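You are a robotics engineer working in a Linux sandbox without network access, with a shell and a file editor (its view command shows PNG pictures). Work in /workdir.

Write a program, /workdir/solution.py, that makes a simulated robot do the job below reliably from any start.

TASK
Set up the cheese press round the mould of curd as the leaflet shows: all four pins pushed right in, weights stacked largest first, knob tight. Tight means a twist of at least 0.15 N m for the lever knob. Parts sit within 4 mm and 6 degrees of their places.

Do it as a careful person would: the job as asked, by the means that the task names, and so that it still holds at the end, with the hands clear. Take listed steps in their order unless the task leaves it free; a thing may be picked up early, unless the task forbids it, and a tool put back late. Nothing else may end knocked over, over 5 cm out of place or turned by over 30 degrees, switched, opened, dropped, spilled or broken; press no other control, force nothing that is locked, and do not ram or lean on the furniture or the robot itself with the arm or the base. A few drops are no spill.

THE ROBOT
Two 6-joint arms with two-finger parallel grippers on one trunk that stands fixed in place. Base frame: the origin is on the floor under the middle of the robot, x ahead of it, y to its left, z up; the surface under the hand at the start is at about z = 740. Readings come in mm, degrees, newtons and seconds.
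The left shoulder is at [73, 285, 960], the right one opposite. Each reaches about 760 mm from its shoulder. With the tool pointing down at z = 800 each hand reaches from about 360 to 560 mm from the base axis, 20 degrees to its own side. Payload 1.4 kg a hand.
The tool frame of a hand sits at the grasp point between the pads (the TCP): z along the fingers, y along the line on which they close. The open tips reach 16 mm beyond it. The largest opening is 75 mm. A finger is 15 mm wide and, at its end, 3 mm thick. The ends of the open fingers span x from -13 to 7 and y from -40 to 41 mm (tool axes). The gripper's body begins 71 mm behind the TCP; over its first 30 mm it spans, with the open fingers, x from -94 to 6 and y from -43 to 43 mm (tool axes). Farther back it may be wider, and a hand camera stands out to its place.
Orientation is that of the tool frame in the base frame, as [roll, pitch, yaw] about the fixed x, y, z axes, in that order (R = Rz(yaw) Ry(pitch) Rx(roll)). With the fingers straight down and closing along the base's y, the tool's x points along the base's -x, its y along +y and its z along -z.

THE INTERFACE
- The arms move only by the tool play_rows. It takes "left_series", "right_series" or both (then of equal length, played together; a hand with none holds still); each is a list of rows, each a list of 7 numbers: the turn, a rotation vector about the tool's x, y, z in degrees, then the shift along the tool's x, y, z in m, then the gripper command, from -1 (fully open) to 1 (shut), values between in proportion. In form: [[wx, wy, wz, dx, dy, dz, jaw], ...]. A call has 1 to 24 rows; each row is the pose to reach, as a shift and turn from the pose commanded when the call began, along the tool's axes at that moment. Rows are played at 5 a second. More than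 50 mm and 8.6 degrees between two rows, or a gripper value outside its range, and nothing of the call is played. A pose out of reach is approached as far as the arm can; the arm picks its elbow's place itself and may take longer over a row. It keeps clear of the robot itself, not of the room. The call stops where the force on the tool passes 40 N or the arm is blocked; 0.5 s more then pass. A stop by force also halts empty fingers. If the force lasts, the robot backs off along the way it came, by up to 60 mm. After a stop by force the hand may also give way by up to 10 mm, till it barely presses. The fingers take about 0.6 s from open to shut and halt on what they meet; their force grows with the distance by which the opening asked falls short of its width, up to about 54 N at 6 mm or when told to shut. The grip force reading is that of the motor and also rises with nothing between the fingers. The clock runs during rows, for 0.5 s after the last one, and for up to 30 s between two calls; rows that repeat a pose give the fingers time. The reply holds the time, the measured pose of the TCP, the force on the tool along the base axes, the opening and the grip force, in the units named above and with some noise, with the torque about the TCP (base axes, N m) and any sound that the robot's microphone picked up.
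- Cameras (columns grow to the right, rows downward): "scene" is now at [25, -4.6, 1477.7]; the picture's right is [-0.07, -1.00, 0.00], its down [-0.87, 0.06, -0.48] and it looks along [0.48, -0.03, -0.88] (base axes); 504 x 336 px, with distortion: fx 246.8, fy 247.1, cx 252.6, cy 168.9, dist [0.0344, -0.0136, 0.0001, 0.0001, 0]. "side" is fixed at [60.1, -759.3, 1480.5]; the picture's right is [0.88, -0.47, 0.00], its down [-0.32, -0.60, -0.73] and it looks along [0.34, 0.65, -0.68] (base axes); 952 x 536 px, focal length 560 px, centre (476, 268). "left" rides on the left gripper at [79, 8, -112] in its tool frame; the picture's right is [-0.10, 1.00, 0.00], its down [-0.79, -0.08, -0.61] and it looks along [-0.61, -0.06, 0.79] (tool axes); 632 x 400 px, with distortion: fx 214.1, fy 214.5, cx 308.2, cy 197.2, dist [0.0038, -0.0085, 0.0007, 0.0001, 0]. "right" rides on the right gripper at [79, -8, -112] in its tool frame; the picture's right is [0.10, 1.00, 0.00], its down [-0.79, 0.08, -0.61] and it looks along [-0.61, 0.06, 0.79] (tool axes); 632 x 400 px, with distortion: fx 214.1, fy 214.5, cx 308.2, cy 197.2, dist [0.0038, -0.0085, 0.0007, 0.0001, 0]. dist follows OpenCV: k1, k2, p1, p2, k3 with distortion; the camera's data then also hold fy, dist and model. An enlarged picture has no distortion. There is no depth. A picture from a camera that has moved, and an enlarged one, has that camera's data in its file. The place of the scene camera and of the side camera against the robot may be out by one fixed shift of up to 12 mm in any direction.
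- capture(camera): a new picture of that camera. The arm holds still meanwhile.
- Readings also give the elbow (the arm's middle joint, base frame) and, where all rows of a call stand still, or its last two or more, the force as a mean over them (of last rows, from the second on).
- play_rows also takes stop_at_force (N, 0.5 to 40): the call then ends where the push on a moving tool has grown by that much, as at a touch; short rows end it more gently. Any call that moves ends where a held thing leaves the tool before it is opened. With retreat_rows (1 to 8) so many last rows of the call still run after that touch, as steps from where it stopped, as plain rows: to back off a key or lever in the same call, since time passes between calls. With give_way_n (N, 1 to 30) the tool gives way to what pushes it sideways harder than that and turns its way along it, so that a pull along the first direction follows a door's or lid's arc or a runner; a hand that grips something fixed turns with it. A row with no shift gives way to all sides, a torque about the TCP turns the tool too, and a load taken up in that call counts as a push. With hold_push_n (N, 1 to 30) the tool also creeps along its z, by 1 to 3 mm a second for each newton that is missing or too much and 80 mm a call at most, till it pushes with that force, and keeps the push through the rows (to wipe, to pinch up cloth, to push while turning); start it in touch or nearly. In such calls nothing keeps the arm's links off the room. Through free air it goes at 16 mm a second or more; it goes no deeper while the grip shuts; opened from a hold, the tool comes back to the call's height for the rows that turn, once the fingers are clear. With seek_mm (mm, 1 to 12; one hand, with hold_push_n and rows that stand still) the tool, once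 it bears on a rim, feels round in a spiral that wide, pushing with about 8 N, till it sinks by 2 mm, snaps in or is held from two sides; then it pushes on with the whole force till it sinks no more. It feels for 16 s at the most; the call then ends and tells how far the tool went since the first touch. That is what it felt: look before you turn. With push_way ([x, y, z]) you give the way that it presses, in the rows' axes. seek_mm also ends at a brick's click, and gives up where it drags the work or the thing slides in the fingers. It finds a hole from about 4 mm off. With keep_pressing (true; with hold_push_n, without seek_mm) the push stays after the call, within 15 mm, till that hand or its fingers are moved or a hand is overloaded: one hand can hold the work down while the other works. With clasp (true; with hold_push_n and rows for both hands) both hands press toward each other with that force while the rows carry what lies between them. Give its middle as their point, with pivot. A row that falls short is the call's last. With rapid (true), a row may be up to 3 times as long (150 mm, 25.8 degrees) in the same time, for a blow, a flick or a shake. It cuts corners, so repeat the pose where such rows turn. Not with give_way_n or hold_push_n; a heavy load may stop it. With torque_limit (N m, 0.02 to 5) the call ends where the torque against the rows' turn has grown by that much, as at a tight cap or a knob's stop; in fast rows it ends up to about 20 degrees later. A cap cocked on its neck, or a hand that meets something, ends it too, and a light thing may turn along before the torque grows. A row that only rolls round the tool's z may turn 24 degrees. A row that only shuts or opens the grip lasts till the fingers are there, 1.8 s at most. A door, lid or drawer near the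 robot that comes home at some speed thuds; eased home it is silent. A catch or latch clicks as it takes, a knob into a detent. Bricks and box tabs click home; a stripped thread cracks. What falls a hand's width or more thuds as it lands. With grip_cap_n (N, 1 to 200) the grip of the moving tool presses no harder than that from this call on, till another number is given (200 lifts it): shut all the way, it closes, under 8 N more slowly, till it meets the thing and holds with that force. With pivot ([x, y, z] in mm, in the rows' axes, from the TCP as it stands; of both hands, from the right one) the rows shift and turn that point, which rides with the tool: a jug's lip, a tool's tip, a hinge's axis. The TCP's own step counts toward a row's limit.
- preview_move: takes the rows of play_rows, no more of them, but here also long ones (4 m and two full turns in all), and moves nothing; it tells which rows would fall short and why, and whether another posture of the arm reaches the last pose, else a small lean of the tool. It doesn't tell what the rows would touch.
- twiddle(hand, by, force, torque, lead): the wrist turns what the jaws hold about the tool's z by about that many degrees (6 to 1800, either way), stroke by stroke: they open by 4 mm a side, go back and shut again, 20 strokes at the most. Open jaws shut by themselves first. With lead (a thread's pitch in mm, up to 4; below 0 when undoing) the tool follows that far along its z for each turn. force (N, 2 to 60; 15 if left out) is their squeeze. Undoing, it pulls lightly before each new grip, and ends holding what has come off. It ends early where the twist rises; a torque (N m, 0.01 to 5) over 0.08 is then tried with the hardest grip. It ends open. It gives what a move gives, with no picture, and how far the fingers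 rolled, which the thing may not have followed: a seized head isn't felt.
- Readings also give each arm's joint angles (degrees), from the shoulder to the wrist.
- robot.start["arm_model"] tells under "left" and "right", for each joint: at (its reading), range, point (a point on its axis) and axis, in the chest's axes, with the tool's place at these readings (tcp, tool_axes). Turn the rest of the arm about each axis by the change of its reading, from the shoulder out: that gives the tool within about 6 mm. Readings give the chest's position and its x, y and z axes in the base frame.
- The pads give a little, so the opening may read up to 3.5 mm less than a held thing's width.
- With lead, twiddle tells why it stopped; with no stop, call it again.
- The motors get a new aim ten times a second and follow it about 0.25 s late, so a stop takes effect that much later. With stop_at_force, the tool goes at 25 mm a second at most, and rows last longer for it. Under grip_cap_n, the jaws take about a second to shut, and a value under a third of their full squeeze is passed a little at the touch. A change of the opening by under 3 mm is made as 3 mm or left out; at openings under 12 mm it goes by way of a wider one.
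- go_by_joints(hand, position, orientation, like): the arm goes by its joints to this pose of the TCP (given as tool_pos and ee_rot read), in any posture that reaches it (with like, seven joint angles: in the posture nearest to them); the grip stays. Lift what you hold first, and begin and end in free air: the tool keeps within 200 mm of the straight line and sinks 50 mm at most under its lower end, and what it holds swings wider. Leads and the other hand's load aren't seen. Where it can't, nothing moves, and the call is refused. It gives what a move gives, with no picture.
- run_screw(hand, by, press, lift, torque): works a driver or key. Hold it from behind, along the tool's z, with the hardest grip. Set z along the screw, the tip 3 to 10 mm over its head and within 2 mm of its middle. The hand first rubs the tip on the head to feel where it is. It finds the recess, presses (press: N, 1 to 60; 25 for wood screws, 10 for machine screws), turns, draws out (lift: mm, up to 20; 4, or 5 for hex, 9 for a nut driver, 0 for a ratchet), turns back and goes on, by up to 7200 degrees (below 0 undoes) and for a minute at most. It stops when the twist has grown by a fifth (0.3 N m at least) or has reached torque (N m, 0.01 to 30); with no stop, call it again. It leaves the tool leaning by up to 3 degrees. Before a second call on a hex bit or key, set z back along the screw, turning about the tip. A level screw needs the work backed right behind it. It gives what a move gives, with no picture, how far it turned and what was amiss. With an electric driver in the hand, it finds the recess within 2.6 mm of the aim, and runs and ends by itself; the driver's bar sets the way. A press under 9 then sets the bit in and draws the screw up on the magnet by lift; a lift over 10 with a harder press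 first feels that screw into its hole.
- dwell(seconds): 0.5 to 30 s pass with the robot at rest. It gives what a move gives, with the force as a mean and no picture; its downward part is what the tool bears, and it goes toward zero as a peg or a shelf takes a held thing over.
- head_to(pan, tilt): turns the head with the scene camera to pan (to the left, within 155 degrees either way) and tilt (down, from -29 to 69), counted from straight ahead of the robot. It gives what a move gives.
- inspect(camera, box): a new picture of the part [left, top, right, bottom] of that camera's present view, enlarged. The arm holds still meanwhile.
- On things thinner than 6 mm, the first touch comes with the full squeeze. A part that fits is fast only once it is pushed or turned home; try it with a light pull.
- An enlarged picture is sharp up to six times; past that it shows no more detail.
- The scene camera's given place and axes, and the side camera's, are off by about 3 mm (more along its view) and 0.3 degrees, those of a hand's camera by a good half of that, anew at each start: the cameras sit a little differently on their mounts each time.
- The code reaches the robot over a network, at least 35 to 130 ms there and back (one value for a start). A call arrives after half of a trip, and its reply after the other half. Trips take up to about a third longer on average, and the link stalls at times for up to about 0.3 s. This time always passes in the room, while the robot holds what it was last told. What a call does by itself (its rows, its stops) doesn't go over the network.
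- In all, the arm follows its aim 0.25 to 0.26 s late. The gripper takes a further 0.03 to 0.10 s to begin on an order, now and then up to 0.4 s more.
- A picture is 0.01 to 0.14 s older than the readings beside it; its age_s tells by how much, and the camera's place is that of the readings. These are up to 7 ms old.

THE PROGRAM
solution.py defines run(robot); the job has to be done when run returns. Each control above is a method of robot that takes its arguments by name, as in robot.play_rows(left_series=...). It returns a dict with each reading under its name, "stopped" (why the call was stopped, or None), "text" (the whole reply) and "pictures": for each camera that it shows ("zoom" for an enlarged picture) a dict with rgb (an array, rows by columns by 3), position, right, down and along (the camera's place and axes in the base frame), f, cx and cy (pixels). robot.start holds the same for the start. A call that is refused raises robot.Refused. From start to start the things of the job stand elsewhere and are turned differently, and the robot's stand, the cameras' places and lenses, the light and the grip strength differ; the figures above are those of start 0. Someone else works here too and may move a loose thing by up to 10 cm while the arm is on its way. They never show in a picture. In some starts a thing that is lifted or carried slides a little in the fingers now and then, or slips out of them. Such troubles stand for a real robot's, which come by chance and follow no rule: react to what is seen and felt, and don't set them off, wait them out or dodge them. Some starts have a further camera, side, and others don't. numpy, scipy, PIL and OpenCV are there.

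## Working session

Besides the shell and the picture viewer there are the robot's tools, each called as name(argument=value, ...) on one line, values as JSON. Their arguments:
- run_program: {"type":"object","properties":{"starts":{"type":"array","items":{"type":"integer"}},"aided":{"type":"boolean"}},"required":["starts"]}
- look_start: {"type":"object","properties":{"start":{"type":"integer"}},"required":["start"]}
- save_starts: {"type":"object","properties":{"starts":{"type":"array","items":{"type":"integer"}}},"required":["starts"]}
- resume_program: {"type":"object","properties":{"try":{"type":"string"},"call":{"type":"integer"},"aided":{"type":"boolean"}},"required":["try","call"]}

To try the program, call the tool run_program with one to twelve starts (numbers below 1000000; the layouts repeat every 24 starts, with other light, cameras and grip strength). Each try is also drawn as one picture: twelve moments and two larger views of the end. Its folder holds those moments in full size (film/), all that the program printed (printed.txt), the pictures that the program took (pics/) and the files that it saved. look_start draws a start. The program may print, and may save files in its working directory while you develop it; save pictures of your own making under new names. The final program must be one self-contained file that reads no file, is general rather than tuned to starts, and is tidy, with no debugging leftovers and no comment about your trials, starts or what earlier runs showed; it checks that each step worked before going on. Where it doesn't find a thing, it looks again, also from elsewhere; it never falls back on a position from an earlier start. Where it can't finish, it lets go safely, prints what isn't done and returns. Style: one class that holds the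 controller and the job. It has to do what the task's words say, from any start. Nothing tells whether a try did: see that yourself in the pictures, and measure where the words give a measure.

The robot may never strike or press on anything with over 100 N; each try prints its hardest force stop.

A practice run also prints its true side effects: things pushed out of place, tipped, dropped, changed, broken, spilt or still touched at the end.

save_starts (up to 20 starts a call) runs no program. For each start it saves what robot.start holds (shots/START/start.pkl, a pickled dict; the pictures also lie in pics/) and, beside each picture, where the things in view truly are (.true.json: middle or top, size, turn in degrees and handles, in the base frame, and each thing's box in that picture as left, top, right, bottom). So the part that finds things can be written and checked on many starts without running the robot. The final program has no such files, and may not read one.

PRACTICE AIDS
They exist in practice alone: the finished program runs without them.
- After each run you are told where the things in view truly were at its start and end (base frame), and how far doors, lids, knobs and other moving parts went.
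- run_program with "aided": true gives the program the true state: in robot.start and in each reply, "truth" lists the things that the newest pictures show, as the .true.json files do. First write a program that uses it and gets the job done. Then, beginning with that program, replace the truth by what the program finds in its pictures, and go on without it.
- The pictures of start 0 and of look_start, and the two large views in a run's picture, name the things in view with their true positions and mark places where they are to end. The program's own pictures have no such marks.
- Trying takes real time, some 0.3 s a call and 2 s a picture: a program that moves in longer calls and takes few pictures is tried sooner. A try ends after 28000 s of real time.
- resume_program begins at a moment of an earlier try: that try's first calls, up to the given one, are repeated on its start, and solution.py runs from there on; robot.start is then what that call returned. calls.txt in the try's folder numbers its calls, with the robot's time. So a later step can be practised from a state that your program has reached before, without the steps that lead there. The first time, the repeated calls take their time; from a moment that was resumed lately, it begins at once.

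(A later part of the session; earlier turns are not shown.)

run_program(starts=[0])

```text
start 0: the program ran to its end; ended at 4 s after 12 calls; force stops 0; side effects: none; picture: runs/003_start0/film.png
truly, at the start (base frame, mm): press frame middle [471.0, -17.0, 850.0], turned -89.0 degrees; whey pan middle [515.0, 291.0, 750.0], turned -121.0 degrees; cheese mould middle [308.0, 165.0, 775.0], turned 63.0 degrees; follower disc middle [348.0, 341.0, 761.0], turned 83.0 degrees; guide bar middle [337.0, -82.0, 749.0], turned -93.0 degrees; plunger rod middle [274.0, 372.0, 777.0], turned -44.0 degrees; press lever middle [236.0, -82.0, 781.0], turned -100.0 degrees; steel pin middle [281.0, -327.0, 749.0], turned -88.0 degrees; steel pin middle [283.0, -369.0, 749.0], turned -88.0 degrees; steel pin middle [285.0, -410.0, 749.0], turned -88.0 degrees; steel pin middle [286.0, -452.0, 749.0], turned -88.0 degrees; black weight middle [399.0, -308.0, 746.0], turned -76.0 degrees; red weight middle [552.0, -390.0, 746.0], turned -73.0 degrees; green weight middle [561.0, -304.0, 746.0], turned -122.0 degrees; yellow weight middle [394.0, -385.0, 746.0], turned -98.0 degrees; lever knob middle [381.0, -446.0, 754.0], turned -92.0 degrees
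truly, at the end (base frame, mm): press frame middle [471.0, -17.0, 850.0], turned -89.0 degrees; whey pan middle [515.0, 291.0, 750.0], turned -121.0 degrees; cheese mould middle [308.0, 165.0, 775.0], turned 63.0 degrees; follower disc middle [348.0, 341.0, 761.0], turned 83.0 degrees; guide bar middle [337.0, -82.0, 749.0], turned -93.0 degrees; plunger rod middle [274.0, 372.0, 777.0], turned -44.0 degrees; press lever middle [236.0, -82.0, 781.0], turned -100.0 degrees; steel pin middle [281.0, -327.0, 749.0], turned -88.0 degrees; steel pin middle [283.0, -369.0, 749.0], turned -88.0 degrees; steel pin middle [285.0, -410.0, 749.0], turned -88.0 degrees; steel pin middle [286.0, -452.0, 749.0], turned -88.0 degrees; black weight middle [399.0, -308.0, 746.0], turned -76.0 degrees; red weight middle [552.0, -390.0, 746.0], turned -73.0 degrees; green weight middle [561.0, -304.0, 746.0], turned -122.0 degrees; yellow weight middle [394.0, -385.0, 746.0], turned -98.0 degrees; lever knob middle [381.0, -446.0, 754.0], turned -92.0 degrees
time_s: 1.6
left_tool_pos: [303.1, 399.0, 999.5]
left_ee_rot: [179.5, -0.5, -177.2]
left_force: [5.5, 1.7, 3.0]
left_moment: [0.0, 0.02, 0.02]
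left_opening: 75.0
left_gripper_force: 0.0
left_joint angles: [-19.0, 7.5, 0.0, 92.3, 80.6, 90.7, -16.3]
left_elbow: [111.0, 318.2, 1221.9]
right_tool_pos: [292.9, -262.9, 980.0]
right_ee_rot: [179.3, 0.2, -179.8]
right_force: [0.9, 0.7, 0.1]
right_moment: [-0.02, 0.02, -0.01]
right_opening: 75.0
right_gripper_force: 0.1
right_joint angles: [7.2, 1.3, 0.0, 103.2, 75.2, 89.3, 7.0]
right_elbow: [86.1, -297.0, 1223.9]
chest position: [0.2, 0.0, 960.0]
chest axes: [[1.0, 0.0001, 0.0], [-0.0001, 1.0, 0.0], [0.0, 0.0, 1.0]]
head pan, tilt: [-3.7, 61.1]
time_s: 2.6
left_tool_pos: [302.3, 401.1, 998.7]
left_ee_rot: [179.8, -0.6, -179.5]
left_force: [5.8, 1.1, 3.2]
left_moment: [0.03, 0.0, 0.03]
left_opening: 75.0
left_gripper_force: 0.1
left_joint angles: [-19.3, 7.5, 0.0, 92.4, 80.6, 90.4, -18.8]
left_elbow: [111.0, 318.2, 1221.9]
right_tool_pos: [301.9, -397.3, 998.6]
right_ee_rot: [-179.8, 1.3, 177.0]
right_force: [-5.0, 2.0, -4.3]
right_moment: [0.04, -0.09, -0.06]
right_opening: 75.0
right_gripper_force: 0.0
right_joint angles: [-19.3, 5.6, 0.0, 94.3, 78.8, 89.8, -16.3]
right_elbow: [103.0, -315.0, 1223.0]
chest position: [0.2, -0.1, 960.0]
chest axes: [[1.0, 0.0, 0.0], [0.0, 1.0, 0.0], [0.0, 0.0, 1.0]]
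head pan, tilt: [-3.7, 61.1]
time_s: 3.9
left_tool_pos: [302.1, 401.1, 998.7]
left_ee_rot: [179.8, -0.6, -179.5]
left_force: [6.0, 0.3, 2.3]
left_moment: [0.01, 0.07, 0.07]
left_opening: 75.0
left_gripper_force: 0.0
left_joint angles: [-19.3, 7.5, 0.0, 92.5, 80.6, 90.4, -18.8]
left_elbow: [111.0, 318.2, 1221.9]
right_tool_pos: [298.6, -398.4, 998.7]
right_ee_rot: [180.0, 0.4, 179.4]
right_force: [-4.3, 1.6, -3.4]
right_moment: [-0.02, -0.1, -0.06]
right_opening: 75.0
right_gripper_force: 0.1
right_joint angles: [-19.4, 5.7, 0.0, 94.3, 79.7, 89.9, -18.8]
right_elbow: [103.0, -315.0, 1223.0]
chest position: [0.2, -0.1, 960.0]
chest axes: [[1.0, 0.0, 0.0], [0.0, 1.0, 0.0], [0.0, 0.0, 1.0]]
head pan, tilt: [-0.1, 45.0] dict_keys([])
5.54 times; it has an f, cx and cy of its own dict_keys(['zoom'])
zoom {'position': array([ 4.3800e+01, -1.0000e-01,  1.5005e+03]), 'right': array([-0.0016, -1.    ,  0.    ]), 'down': array([-0.7073,  0.0011, -0.7069]), 'along': array([ 0.7069, -0.0011, -0.7073]), 'f': 1368.1, 'cx': -37.2, 'cy': 215.0, 'age_s': 0.019, 'rgb': (332, 504, 3)}
```

```bash
cd /workdir; ls runs/003_start0 runs/003_start0/*/; cat runs/003_start0/calls.txt
```

```text
runs/003_start0:
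calls.txt
film
film.png
pics
printed.txt
solution.py

runs/003_start0/film/:
00_0s.png
01_0s.png
02_0s.png
03_4s.png
04_4s.png
05_4s.png
06_4s.png
07_4s.png
08_4s.png
09_4s.png
10_4s.png
11_4s.png

runs/003_start0/pics/:
000_left.json
000_left.png
000_right.json
000_right.png
000_scene.json
000_scene.png
000_side.json
000_side.png
004_scene.json
004_scene.png
005_zoom.json
005_zoom.png
006_zoom.json
006_zoom.png
007_zoom.json
007_zoom.png
008_zoom.json
008_zoom.png
009_zoom.json
009_zoom.png
010_zoom.json
010_zoom.png
011_zoom.json
011_zoom.png
012_zoom.json
012_zoom.png
1 1.6 s go_by_joints
2 2.6 s go_by_joints
3 3.9 s head_to
4 3.9 s capture
5 3.9 s inspect
6 4.0 s inspect
7 4.1 s inspect
8 4.1 s inspect
9 4.2 s inspect
10 4.2 s inspect
11 4.3 s inspect
12 4.3 s inspect
```

View /workdir/runs/003_start0/film.png

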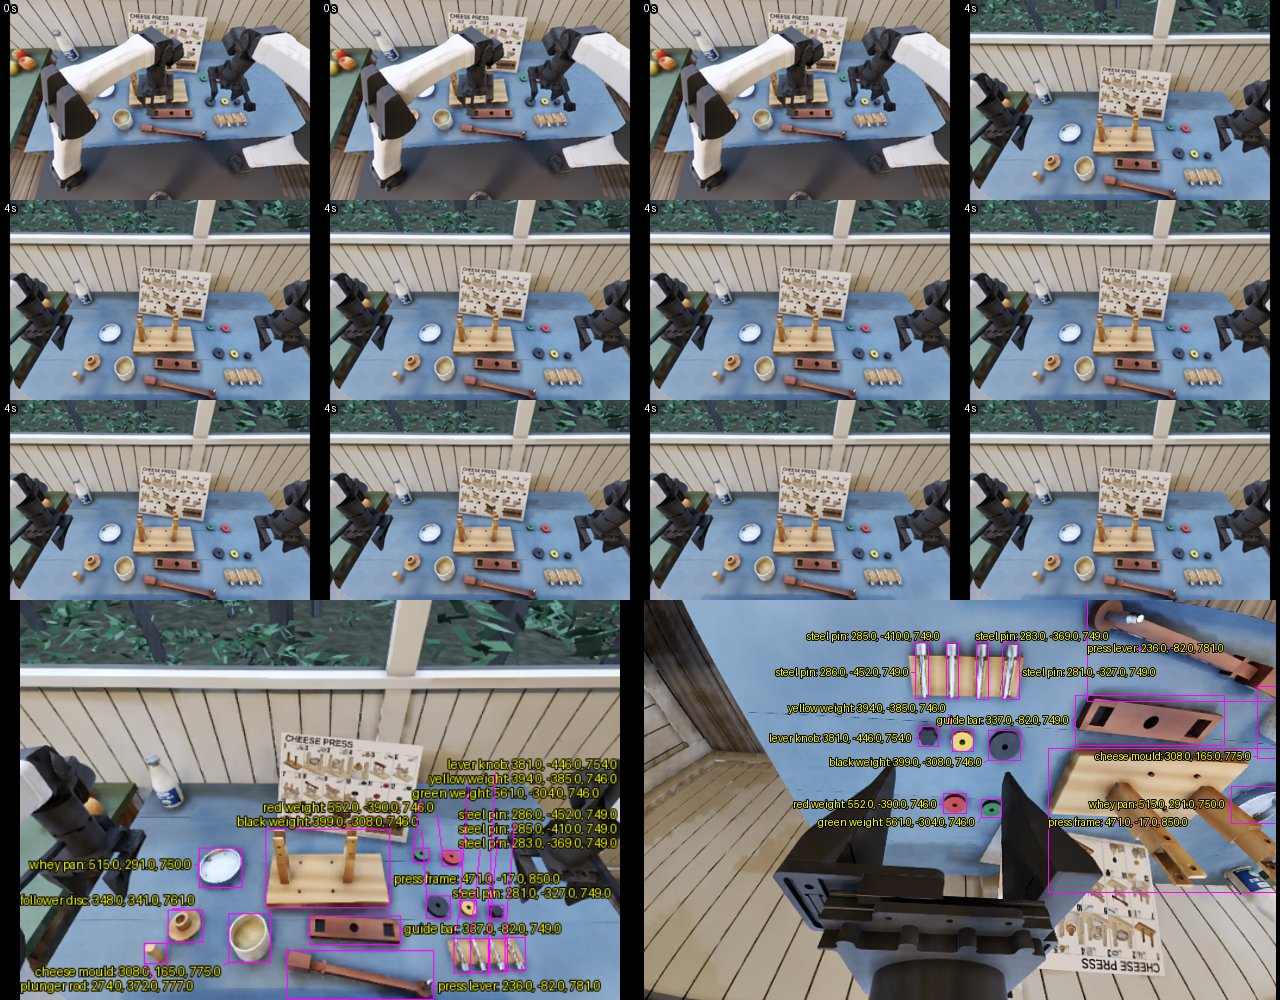

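```bash
cd /workdir; cat > mont.py <<'E'
import sys
from PIL import Image
def mont(files,out,cols=2,scale=1.0):
    ims=[Image.open(f).convert('RGB') if isinstance(f,str) else f for f in files]
    ims=[i.resize((int(i.width*scale),int(i.height*scale)),Image.LANCZOS) for i in ims]
    w=max(i.width for i in ims);h=max(i.height for i in ims)
    rows=(len(ims)+cols-1)//cols
    M=Image.new('RGB',(w*cols,h*rows))
    for k,i in enumerate(ims): M.paste(i,(k%cols*w,k//cols*h))
    M.save(out)
if __name__=='__main__':
    mont(sys.argv[4:],sys.argv[1],int(sys.argv[2]),float(sys.argv[3]))
E
mkdir -p v; python3 mont.py v/a.png 2 1.6 runs/003_start0/pics/0{09,10,11,12}_zoom.png
```

```text
(no output)
```

View /workdir/v/a.png

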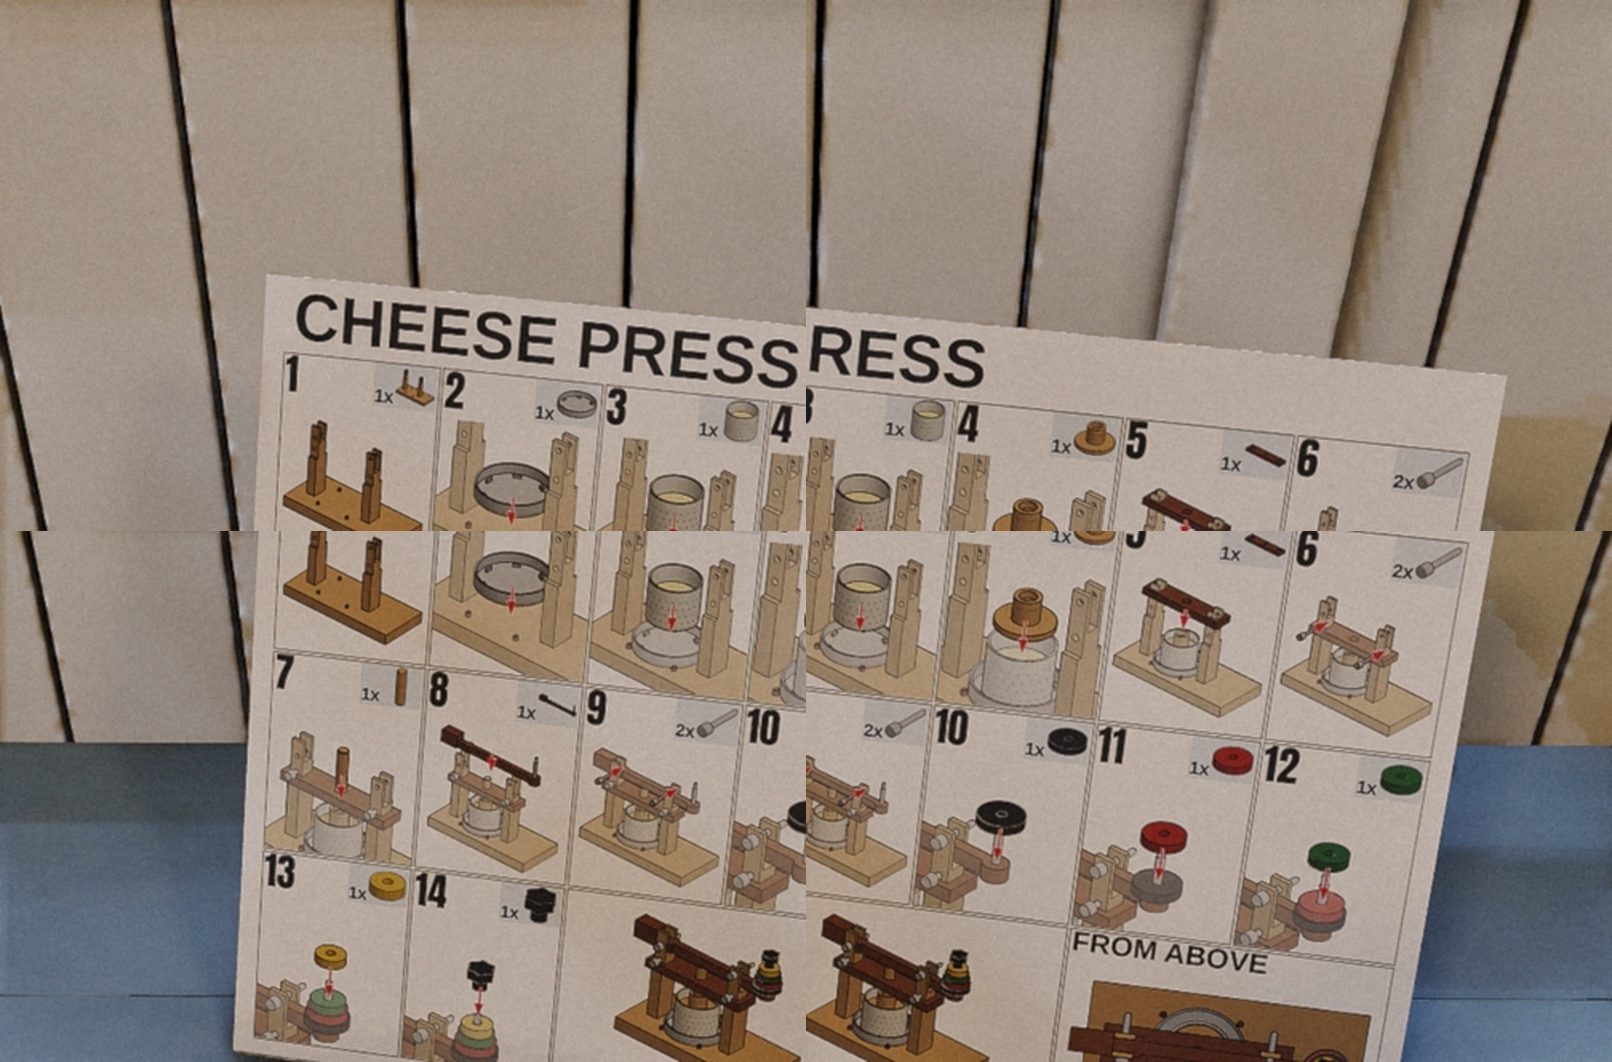

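```bash
cd /workdir; python3 mont.py v/a.png 2 1.3 runs/003_start0/pics/0{06,07}_zoom.png; python3 -c "
from PIL import Image
print(Image.open('/workdir/runs/003_start0/pics/007_zoom.png').size)"
```

```text
(952, 536)
```

View /workdir/v/a.png

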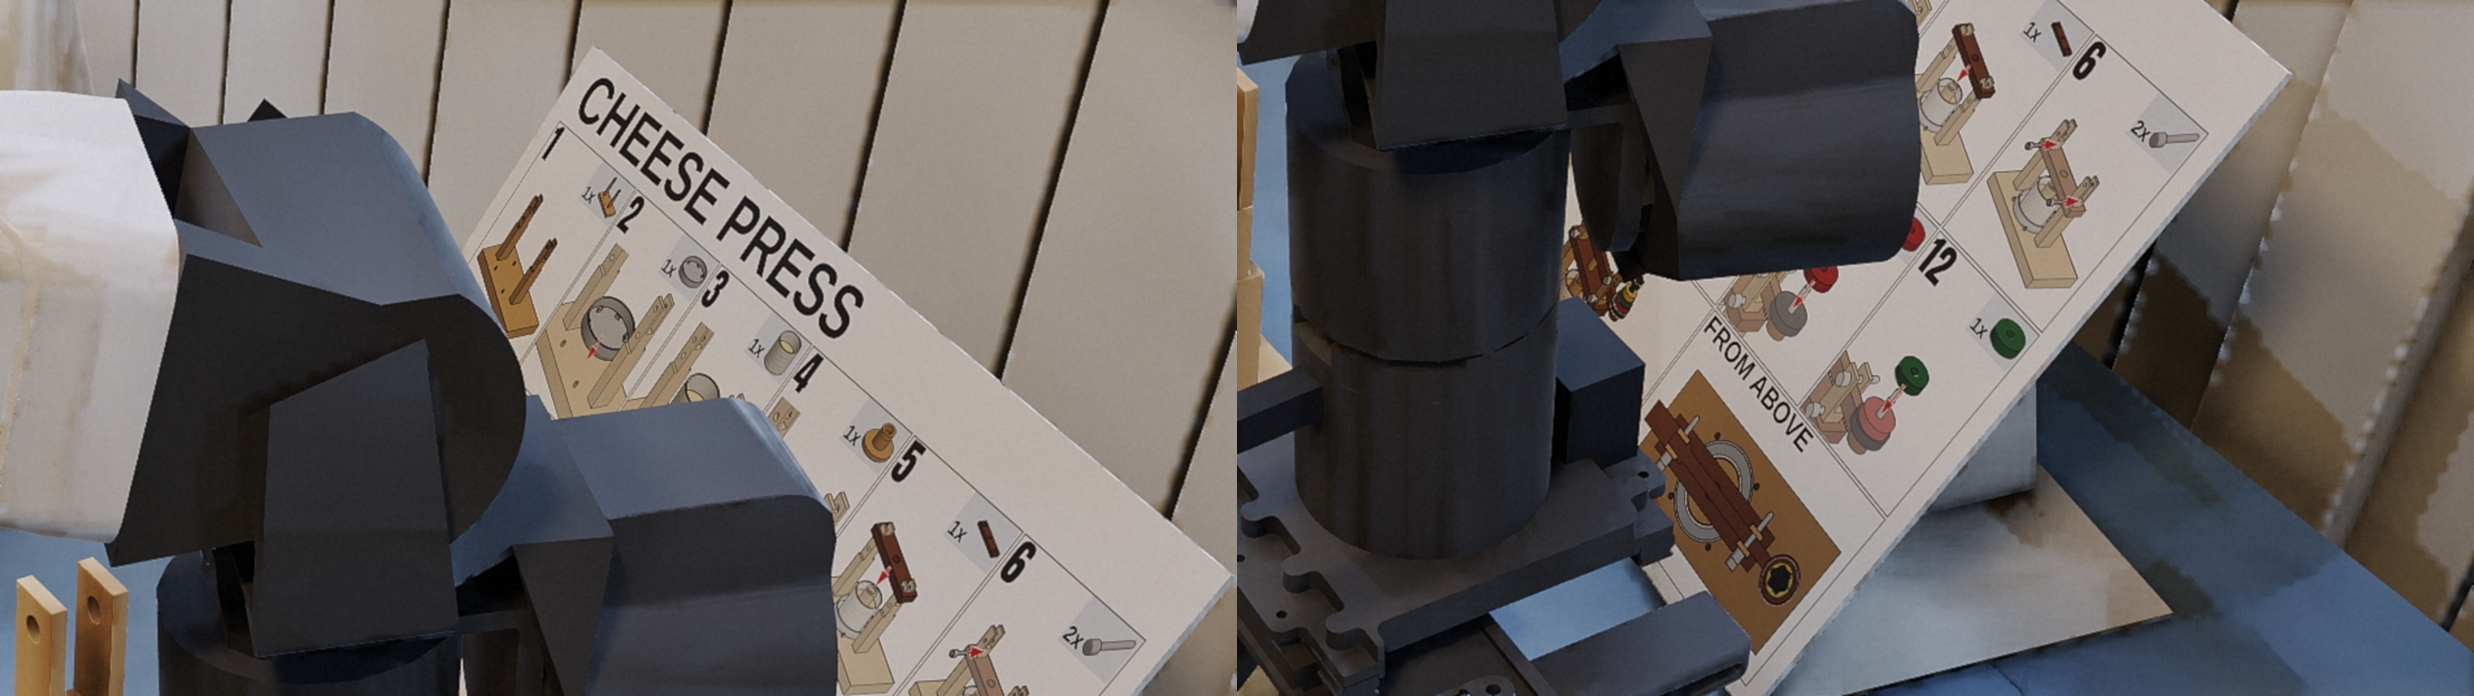

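```bash
cd /workdir; python3 mont.py v/a.png 3 0.7 shots/{1,6,13,15,23,7,10,22,19}/pics/000_side.png
```

```text
(no output)
```

View /workdir/v/a.png

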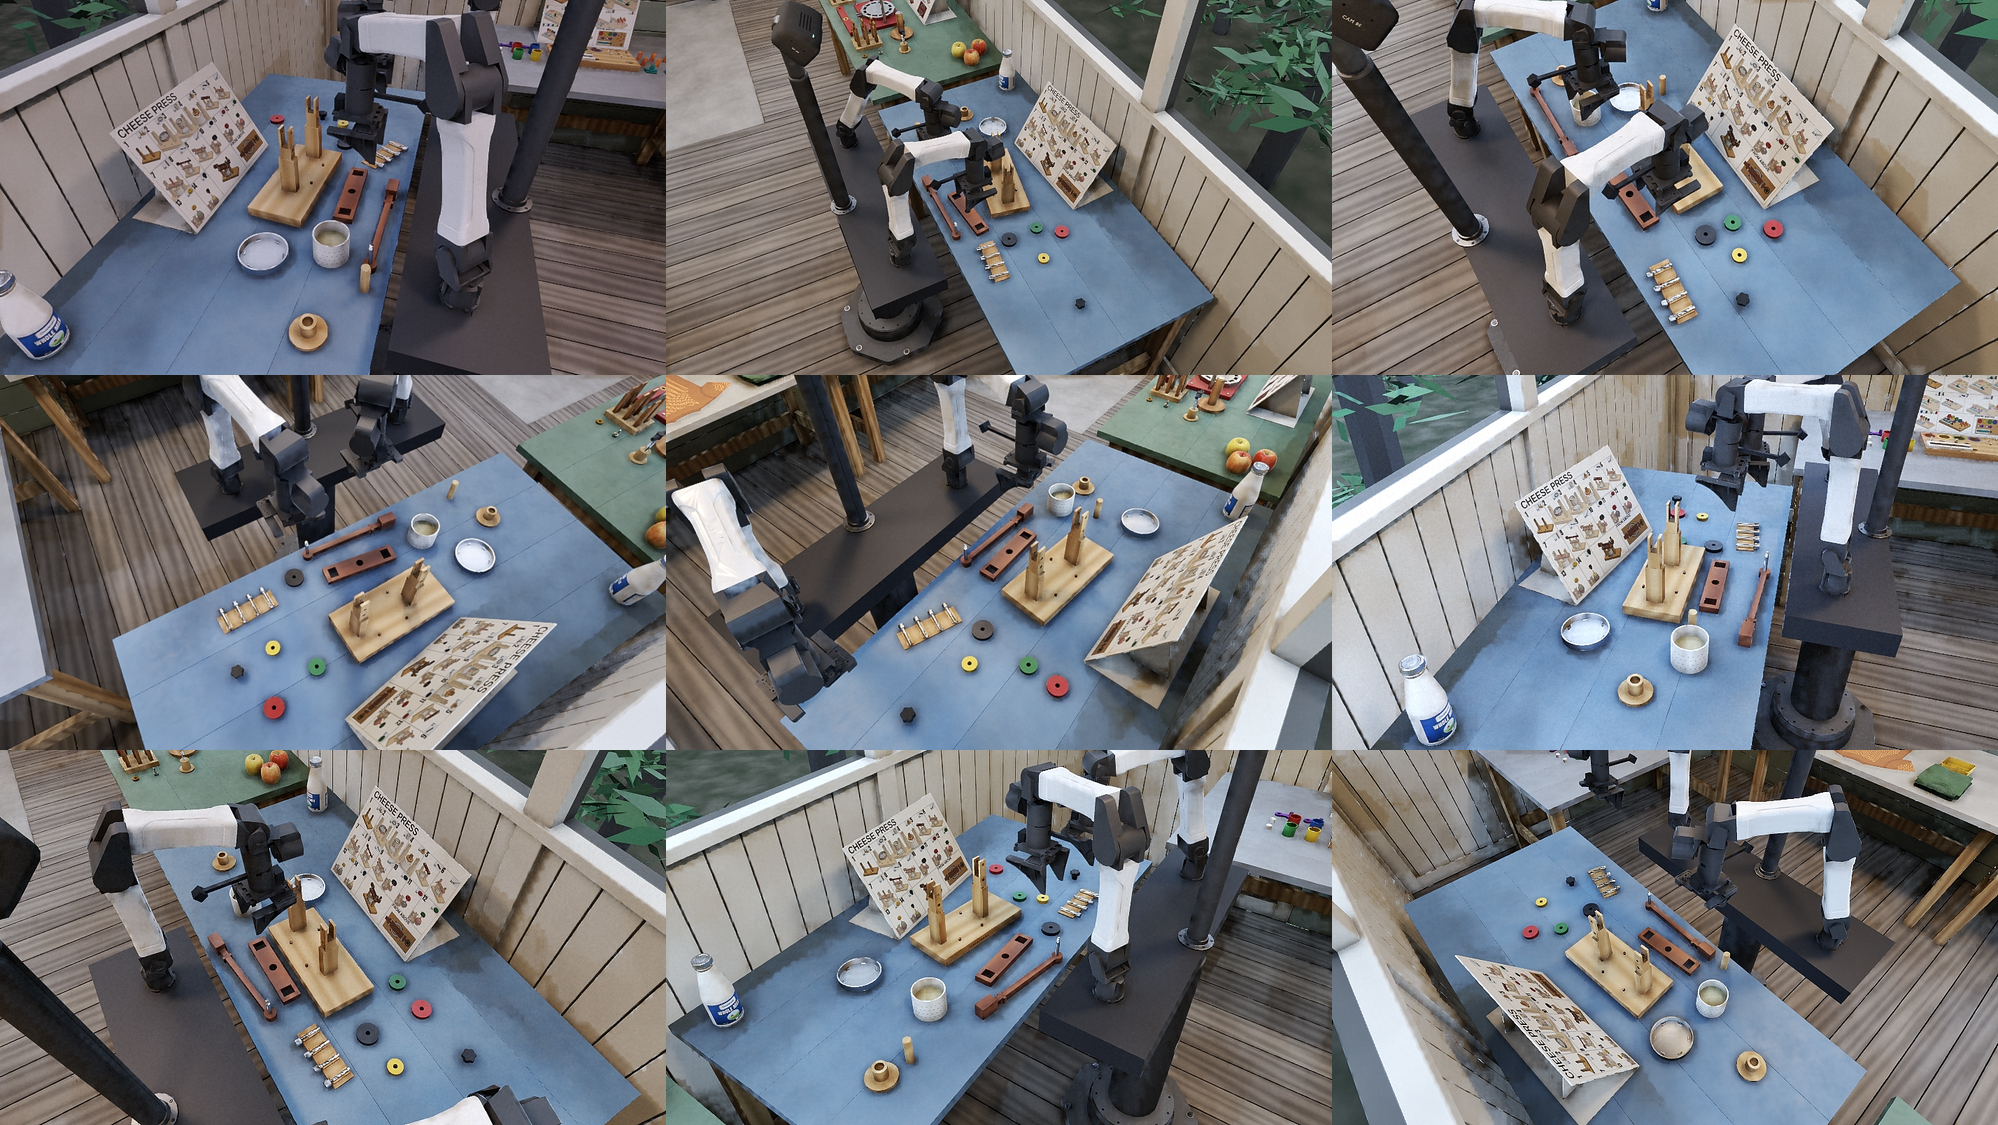

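look_start(start=1)

```text
time_s: 0.0
left_tool_pos: [264.0, 62.7, 983.6]
left_ee_rot: [-179.1, -0.1, 179.3]
left_force: [-0.3, 0.9, 0.0]
left_moment: [-0.01, -0.02, 0.03]
left_opening: 75.0
left_gripper_force: 0.2
left_joint angles: [43.5, 15.2, 0.0, 86.5, 77.8, 89.3, 42.8]
left_elbow: [124.9, 239.1, 1215.0]
right_tool_pos: [297.0, -259.2, 981.8]
right_ee_rot: [179.4, 0.2, -179.9]
right_force: [0.9, -0.4, 0.5]
right_moment: [0.03, -0.01, 0.02]
right_opening: 75.0
right_gripper_force: 0.2
right_joint angles: [7.9, 2.3, 0.0, 101.8, 75.6, 89.4, 7.8]
right_elbow: [90.1, -295.9, 1223.9]
chest position: [-0.0, -0.2, 959.9]
chest axes: [[1.0, -0.0004, 0.0], [0.0004, 1.0, 0.0], [0.0, 0.0, 1.0]]
head pan, tilt: [7.2, 61.0]
pictures: runs/004_start1/pics/000_scene.png, runs/004_start1/pics/000_right.png, runs/004_start1/pics/000_left.png, runs/004_start1/pics/000_side.png
```

```bash
cd /workdir; cat > kin.py <<'E'
import numpy as np, pickle
from scipy.spatial.transform import Rotation as Rot
def rv(v): return Rot.from_rotvec(v).as_matrix()
def rpy(a): return Rot.from_euler('xyz',a,degrees=True).as_matrix()
class Arm:
    def __init__(s,m,chest):
        keep=[0,1,3,4,5,6]
        s.at=np.array(m['at'])[keep]; s.rng=np.array(m['range'])[keep]
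        s.pt=np.array(m['point'])[keep]+chest; s.ax=np.array(m['axis'])[keep]
        s.ax/=np.linalg.norm(s.ax,axis=1)[:,None]
        s.tcp=np.array(m['tcp'])+chest; s.R=np.array(m['tool_axes']).T
    def fk(s,q):
        R=np.eye(3);t=np.zeros(3);P=[];A=[]
        for i in range(6):
            p=R@s.pt[i]+t;a=R@s.ax[i];P.append(p);A.append(a)
            Q=rv(a*np.radians(q[i]-s.at[i]));R=Q@R;t=Q@(t-p)+p
        return R@s.tcp+t,R@s.R,np.array(P),np.array(A)
    def ik(s,p,R,q0=None):
        q=s.at.copy() if q0 is None else np.array(q0,float)
        for it in range(60):
            pp,RR,P,A=s.fk(q)
            e=np.r_[p-pp,200*Rot.from_matrix(R@RR.T).as_rotvec()]
            if np.linalg.norm(e)<0.05:break
            J=np.r_[np.cross(A,pp-P).T,200*A.T]
            d=np.degrees(np.linalg.solve(J.T@J+25*np.eye(6),J.T@e))
            d*=min(1,20/np.abs(d).max())
            q=np.clip(q+d,s.rng[:,0],s.rng[:,1])
        return q,np.linalg.norm(e)
if __name__=='__main__':
    d=pickle.load(open('shots/0/start.pkl','rb'))
    a=Arm(d['arm_model']['right'],np.array([0,0,960.]))
    np.set_printoptions(precision=1,suppress=True,linewidth=200)
    print(a.fk([0,0,90,0,90,0]))
    for tilt in (0,15,30,45,60,90,-20):
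      print('tilt',tilt)
      for z in (750,800,850,900,950,1000,1050,1100,1150):
        row=''
        for r in range(100,800,25):
            R=rv(np.radians([0,-tilt,0]))@rpy([180,0,180])
            q,e=a.ik(np.array([60+r,-300,z]),R,[0,20,90,60,90,0])
            row+=' %3d'%r if e<1 else '   .'
        print(z,row)
E
python3 kin.py
```

```text
(array([ 565.4, -300. , 1240.1]), array([[ 0., -0.,  1.],
       [-0.,  1.,  0.],
       [-1., -0.,  0.]]), array([[  60. , -300. ,  919.1],
       [  80. , -300. ,  960. ],
       [  80. , -300. , 1224. ],
       [ 325. , -300. , 1284. ],
       [ 399.1, -300. , 1323.5],
       [ 434.3, -300. , 1284. ]]), array([[ 0.,  0.,  1.],
       [-0.,  1.,  0.],
       [-0.,  1.,  0.],
       [-0.,  1.,  0.],
       [ 0.,  0., -1.],
       [ 1.,  0.,  0.]]))
tilt 0
750  100 125 150 175 200 225 250 275 300 325 350 375 400 425 450 475   .   .   .   .   .   .   .   .   .   .   .   .
800  100 125 150 175 200 225 250 275 300 325 350 375 400 425 450 475   .   .   .   .   .   .   .   .   .   .   .   .
850  100 125 150 175 200 225 250 275 300 325 350 375 400 425 450   .   .   .   .   .   .   .   .   .   .   .   .   .
900  100 125 150 175 200 225 250 275 300 325 350 375 400 425 450   .   .   .   .   .   .   .   .   .   .   .   .   .
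950  100 125 150 175 200 225 250 275 300 325 350 375 400   .   .   .   .   .   .   .   .   .   .   .   .   .   .   .
1000  100 125 150 175 200 225 250 275 300 325 350   .   .   .   .   .   .   .   .   .   .   .   .   .   .   .   .   .
1050    .   .   .   .   .   .   .   .   .   .   .   .   .   .   .   .   .   .   .   .   .   .   .   .   .   .   .   .
1100    .   .   .   .   .   .   .   .   .   .   .   .   .   .   .   .   .   .   .   .   .   .   .   .   .   .   .   .
1150    .   .   .   .   .   .   .   .   .   .   .   .   .   .   .   .   .   .   .   .   .   .   .   .   .   .   .   .
tilt 15
750    . 125 150 175 200 225 250 275 300 325 350 375 400 425 450 475 500 525 550   .   .   .   .   .   .   .   .   .
800  100 125 150 175 200 225 250 275 300 325 350 375 400 425 450 475 500 525 550   .   .   .   .   .   .   .   .   .
850  100 125 150 175 200 225 250 275 300 325 350 375 400 425 450 475 500 525   .   .   .   .   .   .   .   .   .   .
900  100 125 150 175 200 225 250 275 300 325 350 375 400 425 450 475 500   .   .   .   .   .   .   .   .   .   .   .
950  100 125 150 175 200 225 250 275 300 325 350 375 400 425 450 475 500   .   .   .   .   .   .   .   .   .   .   .
1000  100 125 150 175 200 225 250 275 300 325 350 375 400 425 450   .   .   .   .   .   .   .   .   .   .   .   .   .
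1050    . 125 150 175 200 225 250 275 300 325 350 375 400   .   .   .   .   .   .   .   .   .   .   .   .   .   .   .
1100    .   .   .   .   .   .   .   .   .   .   .   .   .   .   .   .   .   .   .   .   .   .   .   .   .   .   .   .
1150    .   .   .   .   .   .   .   .   .   .   .   .   .   .   .   .   .   .   .   .   .   .   .   .   .   .   .   .
tilt 30
750    .   .   .   . 200 225 250 275 300 325 350 375 400 425 450 475 500 525 550 575 600   .   .   .   .   .   .   .
800    .   . 150 175 200 225 250 275 300 325 350 375 400 425 450 475 500 525 550 575 600   .   .   .   .   .   .   .
850  100 125 150 175 200 225 250 275 300 325 350 375 400 425 450 475 500 525 550 575 600   .   .   .   .   .   .   .
900  100 125 150 175 200 225 250 275 300 325 350 375 400 425 450 475 500 525 550 575   .   .   .   .   .   .   .   .
950  100 125 150 175 200 225 250 275 300 325 350 375 400 425 450 475 500 525 550   .   .   .   .   .   .   .   .   .
1000  100 125 150 175 200 225 250 275 300 325 350 375 400 425 450 475 500 525   .   .   .   .   .   .   .   .   .   .
1050  100 125 150 175 200 225 250 275 300 325 350 375 400 425 450 475 500   .   .   .   .   .   .   .   .   .   .   .
1100    . 125 150 175 200 225 250 275 300 325 350 375 400 425 450   .   .   .   .   .   .   .   .   .   .   .   .   .
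1150    .   .   .   .   . 225 250 275 300 325 350   .   .   .   .   .   .   .   .   .   .   .   .   .   .   .   .   .
tilt 45
750    .   .   .   .   .   . 250 275 300 325 350 375 400 425 450 475 500 525 550 575 600 625 650 675   .   .   .   .
800    .   .   .   .   .   . 250 275 300 325 350 375 400 425 450 475 500 525 550 575 600 625 650   .   .   .   .   .
850    .   . 150 175 200 225 250 275 300 325 350 375 400 425 450 475 500 525 550 575 600 625 650   .   .   .   .   .
900    . 125 150 175 200 225 250 275 300 325 350 375 400 425 450 475 500 525 550 575 600 625 650   .   .   .   .   .
950  100 125 150 175 200 225 250 275 300 325 350 375 400 425 450 475 500 525 550 575 600 625   .   .   .   .   .   .
1000  100 125 150 175 200 225 250 275 300 325 350 375 400 425 450 475 500 525 550 575 600   .   .   .   .   .   .   .
1050  100 125 150 175 200 225 250 275 300 325 350 375 400 425 450 475 500 525 550 575   .   .   .   .   .   .   .   .
1100  100 125 150 175 200 225 250 275 300 325 350 375 400 425 450 475 500 525   .   .   .   .   .   .   .   .   .   .
1150    . 125 150 175 200 225 250 275 300 325 350 375 400 425 450 475   .   .   .   .   .   .   .   .   .   .   .   .
tilt 60
750    .   .   .   .   .   .   .   .   . 325 350 375 400 425 450 475 500 525 550 575 600 625 650 675 700   .   .   .
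800    .   .   .   .   .   .   .   . 300 325 350 375 400 425 450 475 500 525 550 575 600 625 650 675 700   .   .   .
850    .   .   .   .   .   .   .   . 300 325 350 375 400 425 450 475 500 525 550 575 600 625 650 675 700   .   .   .
900    .   .   .   . 200 225 250 275 300 325 350 375 400 425 450 475 500 525 550 575 600 625 650 675 700   .   .   .
950    .   .   . 175 200 225 250 275 300 325 350 375 400 425 450 475 500 525 550 575 600 625 650 675 700   .   .   .
1000    . 125 150 175 200 225 250 275 300 325 350 375 400 425 450 475 500 525 550 575 600 625 650 675   .   .   .   .
1050  100 125 150 175 200 225 250 275 300 325 350 375 400 425 450 475 500 525 550 575 600 625 650   .   .   .   .   .
1100  100 125 150 175 200 225 250 275 300 325 350 375 400 425 450 475 500 525 550 575 600 625   .   .   .   .   .   .
1150  100 125 150 175 200 225 250 275 300 325 350 375 400 425 450 475 500 525 550 575   .   .   .   .   .   .   .   .
tilt 90
750    .   .   .   .   .   .   .   .   .   .   .   .   .   .   .   .   .   .   .   . 600 625 650 675 700 725 750   .
800    .   .   .   .   .   .   .   .   .   .   .   .   .   .   .   .   .   .   . 575 600 625 650 675 700 725 750   .
850    .   .   .   .   .   .   .   .   .   .   .   .   .   .   .   .   . 525 550 575 600 625 650 675 700 725 750   .
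900    .   .   .   .   .   .   .   .   .   .   .   .   .   .   . 475 500 525 550 575 600 625 650 675 700 725 750 775
950    .   .   .   .   .   .   .   .   .   . 350 375 400 425 450 475 500 525 550 575 600 625 650 675 700 725 750 775
1000    .   .   .   .   .   . 250 275 300 325 350 375 400 425 450 475 500 525 550 575 600 625 650 675 700 725 750   .
1050    .   .   .   .   . 225 250 275 300 325 350 375 400 425 450 475 500 525 550 575 600 625 650 675 700 725 750   .
1100    .   .   .   . 200 225 250 275 300 325 350 375 400 425 450 475 500 525 550 575 600 625 650 675 700 725   .   .
1150    . 125 150 175 200 225 250 275 300 325 350 375 400 425 450 475 500 525 550 575 600 625 650 675 700   .   .   .
tilt -20
750  100 125 150 175 200 225 250 275 300 325 350 375 400   .   .   .   .   .   .   .   .   .   .   .   .   .   .   .
800  100 125 150 175 200 225 250 275 300 325 350 375   .   .   .   .   .   .   .   .   .   .   .   .   .   .   .   .
850  100 125 150 175 200 225 250 275 300 325 350   .   .   .   .   .   .   .   .   .   .   .   .   .   .   .   .   .
900  100 125 150 175 200 225 250 275 300 325   .   .   .   .   .   .   .   .   .   .   .   .   .   .   .   .   .   .
950  100 125 150 175 200 225 250   .   .   .   .   .   .   .   .   .   .   .   .   .   .   .   .   .   .   .   .   .
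1000    .   .   .   .   .   .   .   .   .   .   .   .   .   .   .   .   .   .   .   .   .   .   .   .   .   .   .   .
1050    .   .   .   .   .   .   .   .   .   .   .   .   .   .   .   .   .   .   .   .   .   .   .   .   .   .   .   .
1100    .   .   .   .   .   .   .   .   .   .   .   .   .   .   .   .   .   .   .   .   .   .   .   .   .   .   .   .
1150    .   .   .   .   .   .   .   .   .   .   .   .   .   .   .   .   .   .   .   .   .   .   .   .   .   .   .   .
```

```bash
cd /workdir; cat > solution.py <<'E'
import numpy as np, pickle
def proj(p,X):
    d=np.asarray(X,float)-p['position']
    return np.array([p['cx']+p['f']*d@p['right']/(d@p['along']),p['cy']+p['f']*d@p['down']/(d@p['along'])])
def run(robot):
    T=robot.start['truth']
    print(T)
    r=robot.go_by_joints(hand='left',position=[100,600,1000],orientation=[180,0,-90])
    r=robot.go_by_joints(hand='right',position=[100,-600,1000],orientation=[180,0,90])
    r=robot.head_to(pan=0,tilt=60)
    out={}
    for cam in ('side','scene'):
        r=robot.capture(camera=cam)
        p=r['pictures'][cam]; T=r['truth']
        out[cam]=(p,T)
        H,W=p['rgb'].shape[:2]
        w,h=W/6,H/6
        pts=[]
        pin=False
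        for t in T:
            c=np.array(t['centre']); a=np.radians(t['yaw']); u=np.array([np.cos(a),np.sin(a),0])
            n=t['name']
            if n=='press frame':
                pts+=[(n+'L',c-u*100+[0,0,70]),(n+'R',c+u*60+[0,0,70]),(n+'BL',c-u*100+[0,0,-60]),(n+'BR',c+u*60+[0,0,-60])]
            elif n=='press lever': pts+=[(n+'L',c-u*90),(n+'R',c+u*90)]
            elif n=='steel pin':
                if not pin: pts.append((n,np.mean([q['centre'] for q in T if q['name']==n],0)))
                pin=True
            elif n in('red weight','green weight'): pass
            else: pts.append((n,c))
        for n,c in pts:
            x,y=proj(p,c)
            x=np.clip(x,w/2,W-w/2);y=np.clip(y,h/2,H-h/2)
            r=robot.inspect(camera=cam,box=[x-w/2,y-h/2,x+w/2,y+h/2])
            out[cam+':'+n]=r['pictures']['zoom']
    pickle.dump(out,open('zoom.pkl','wb'))
E
```

```text
(no output)
```

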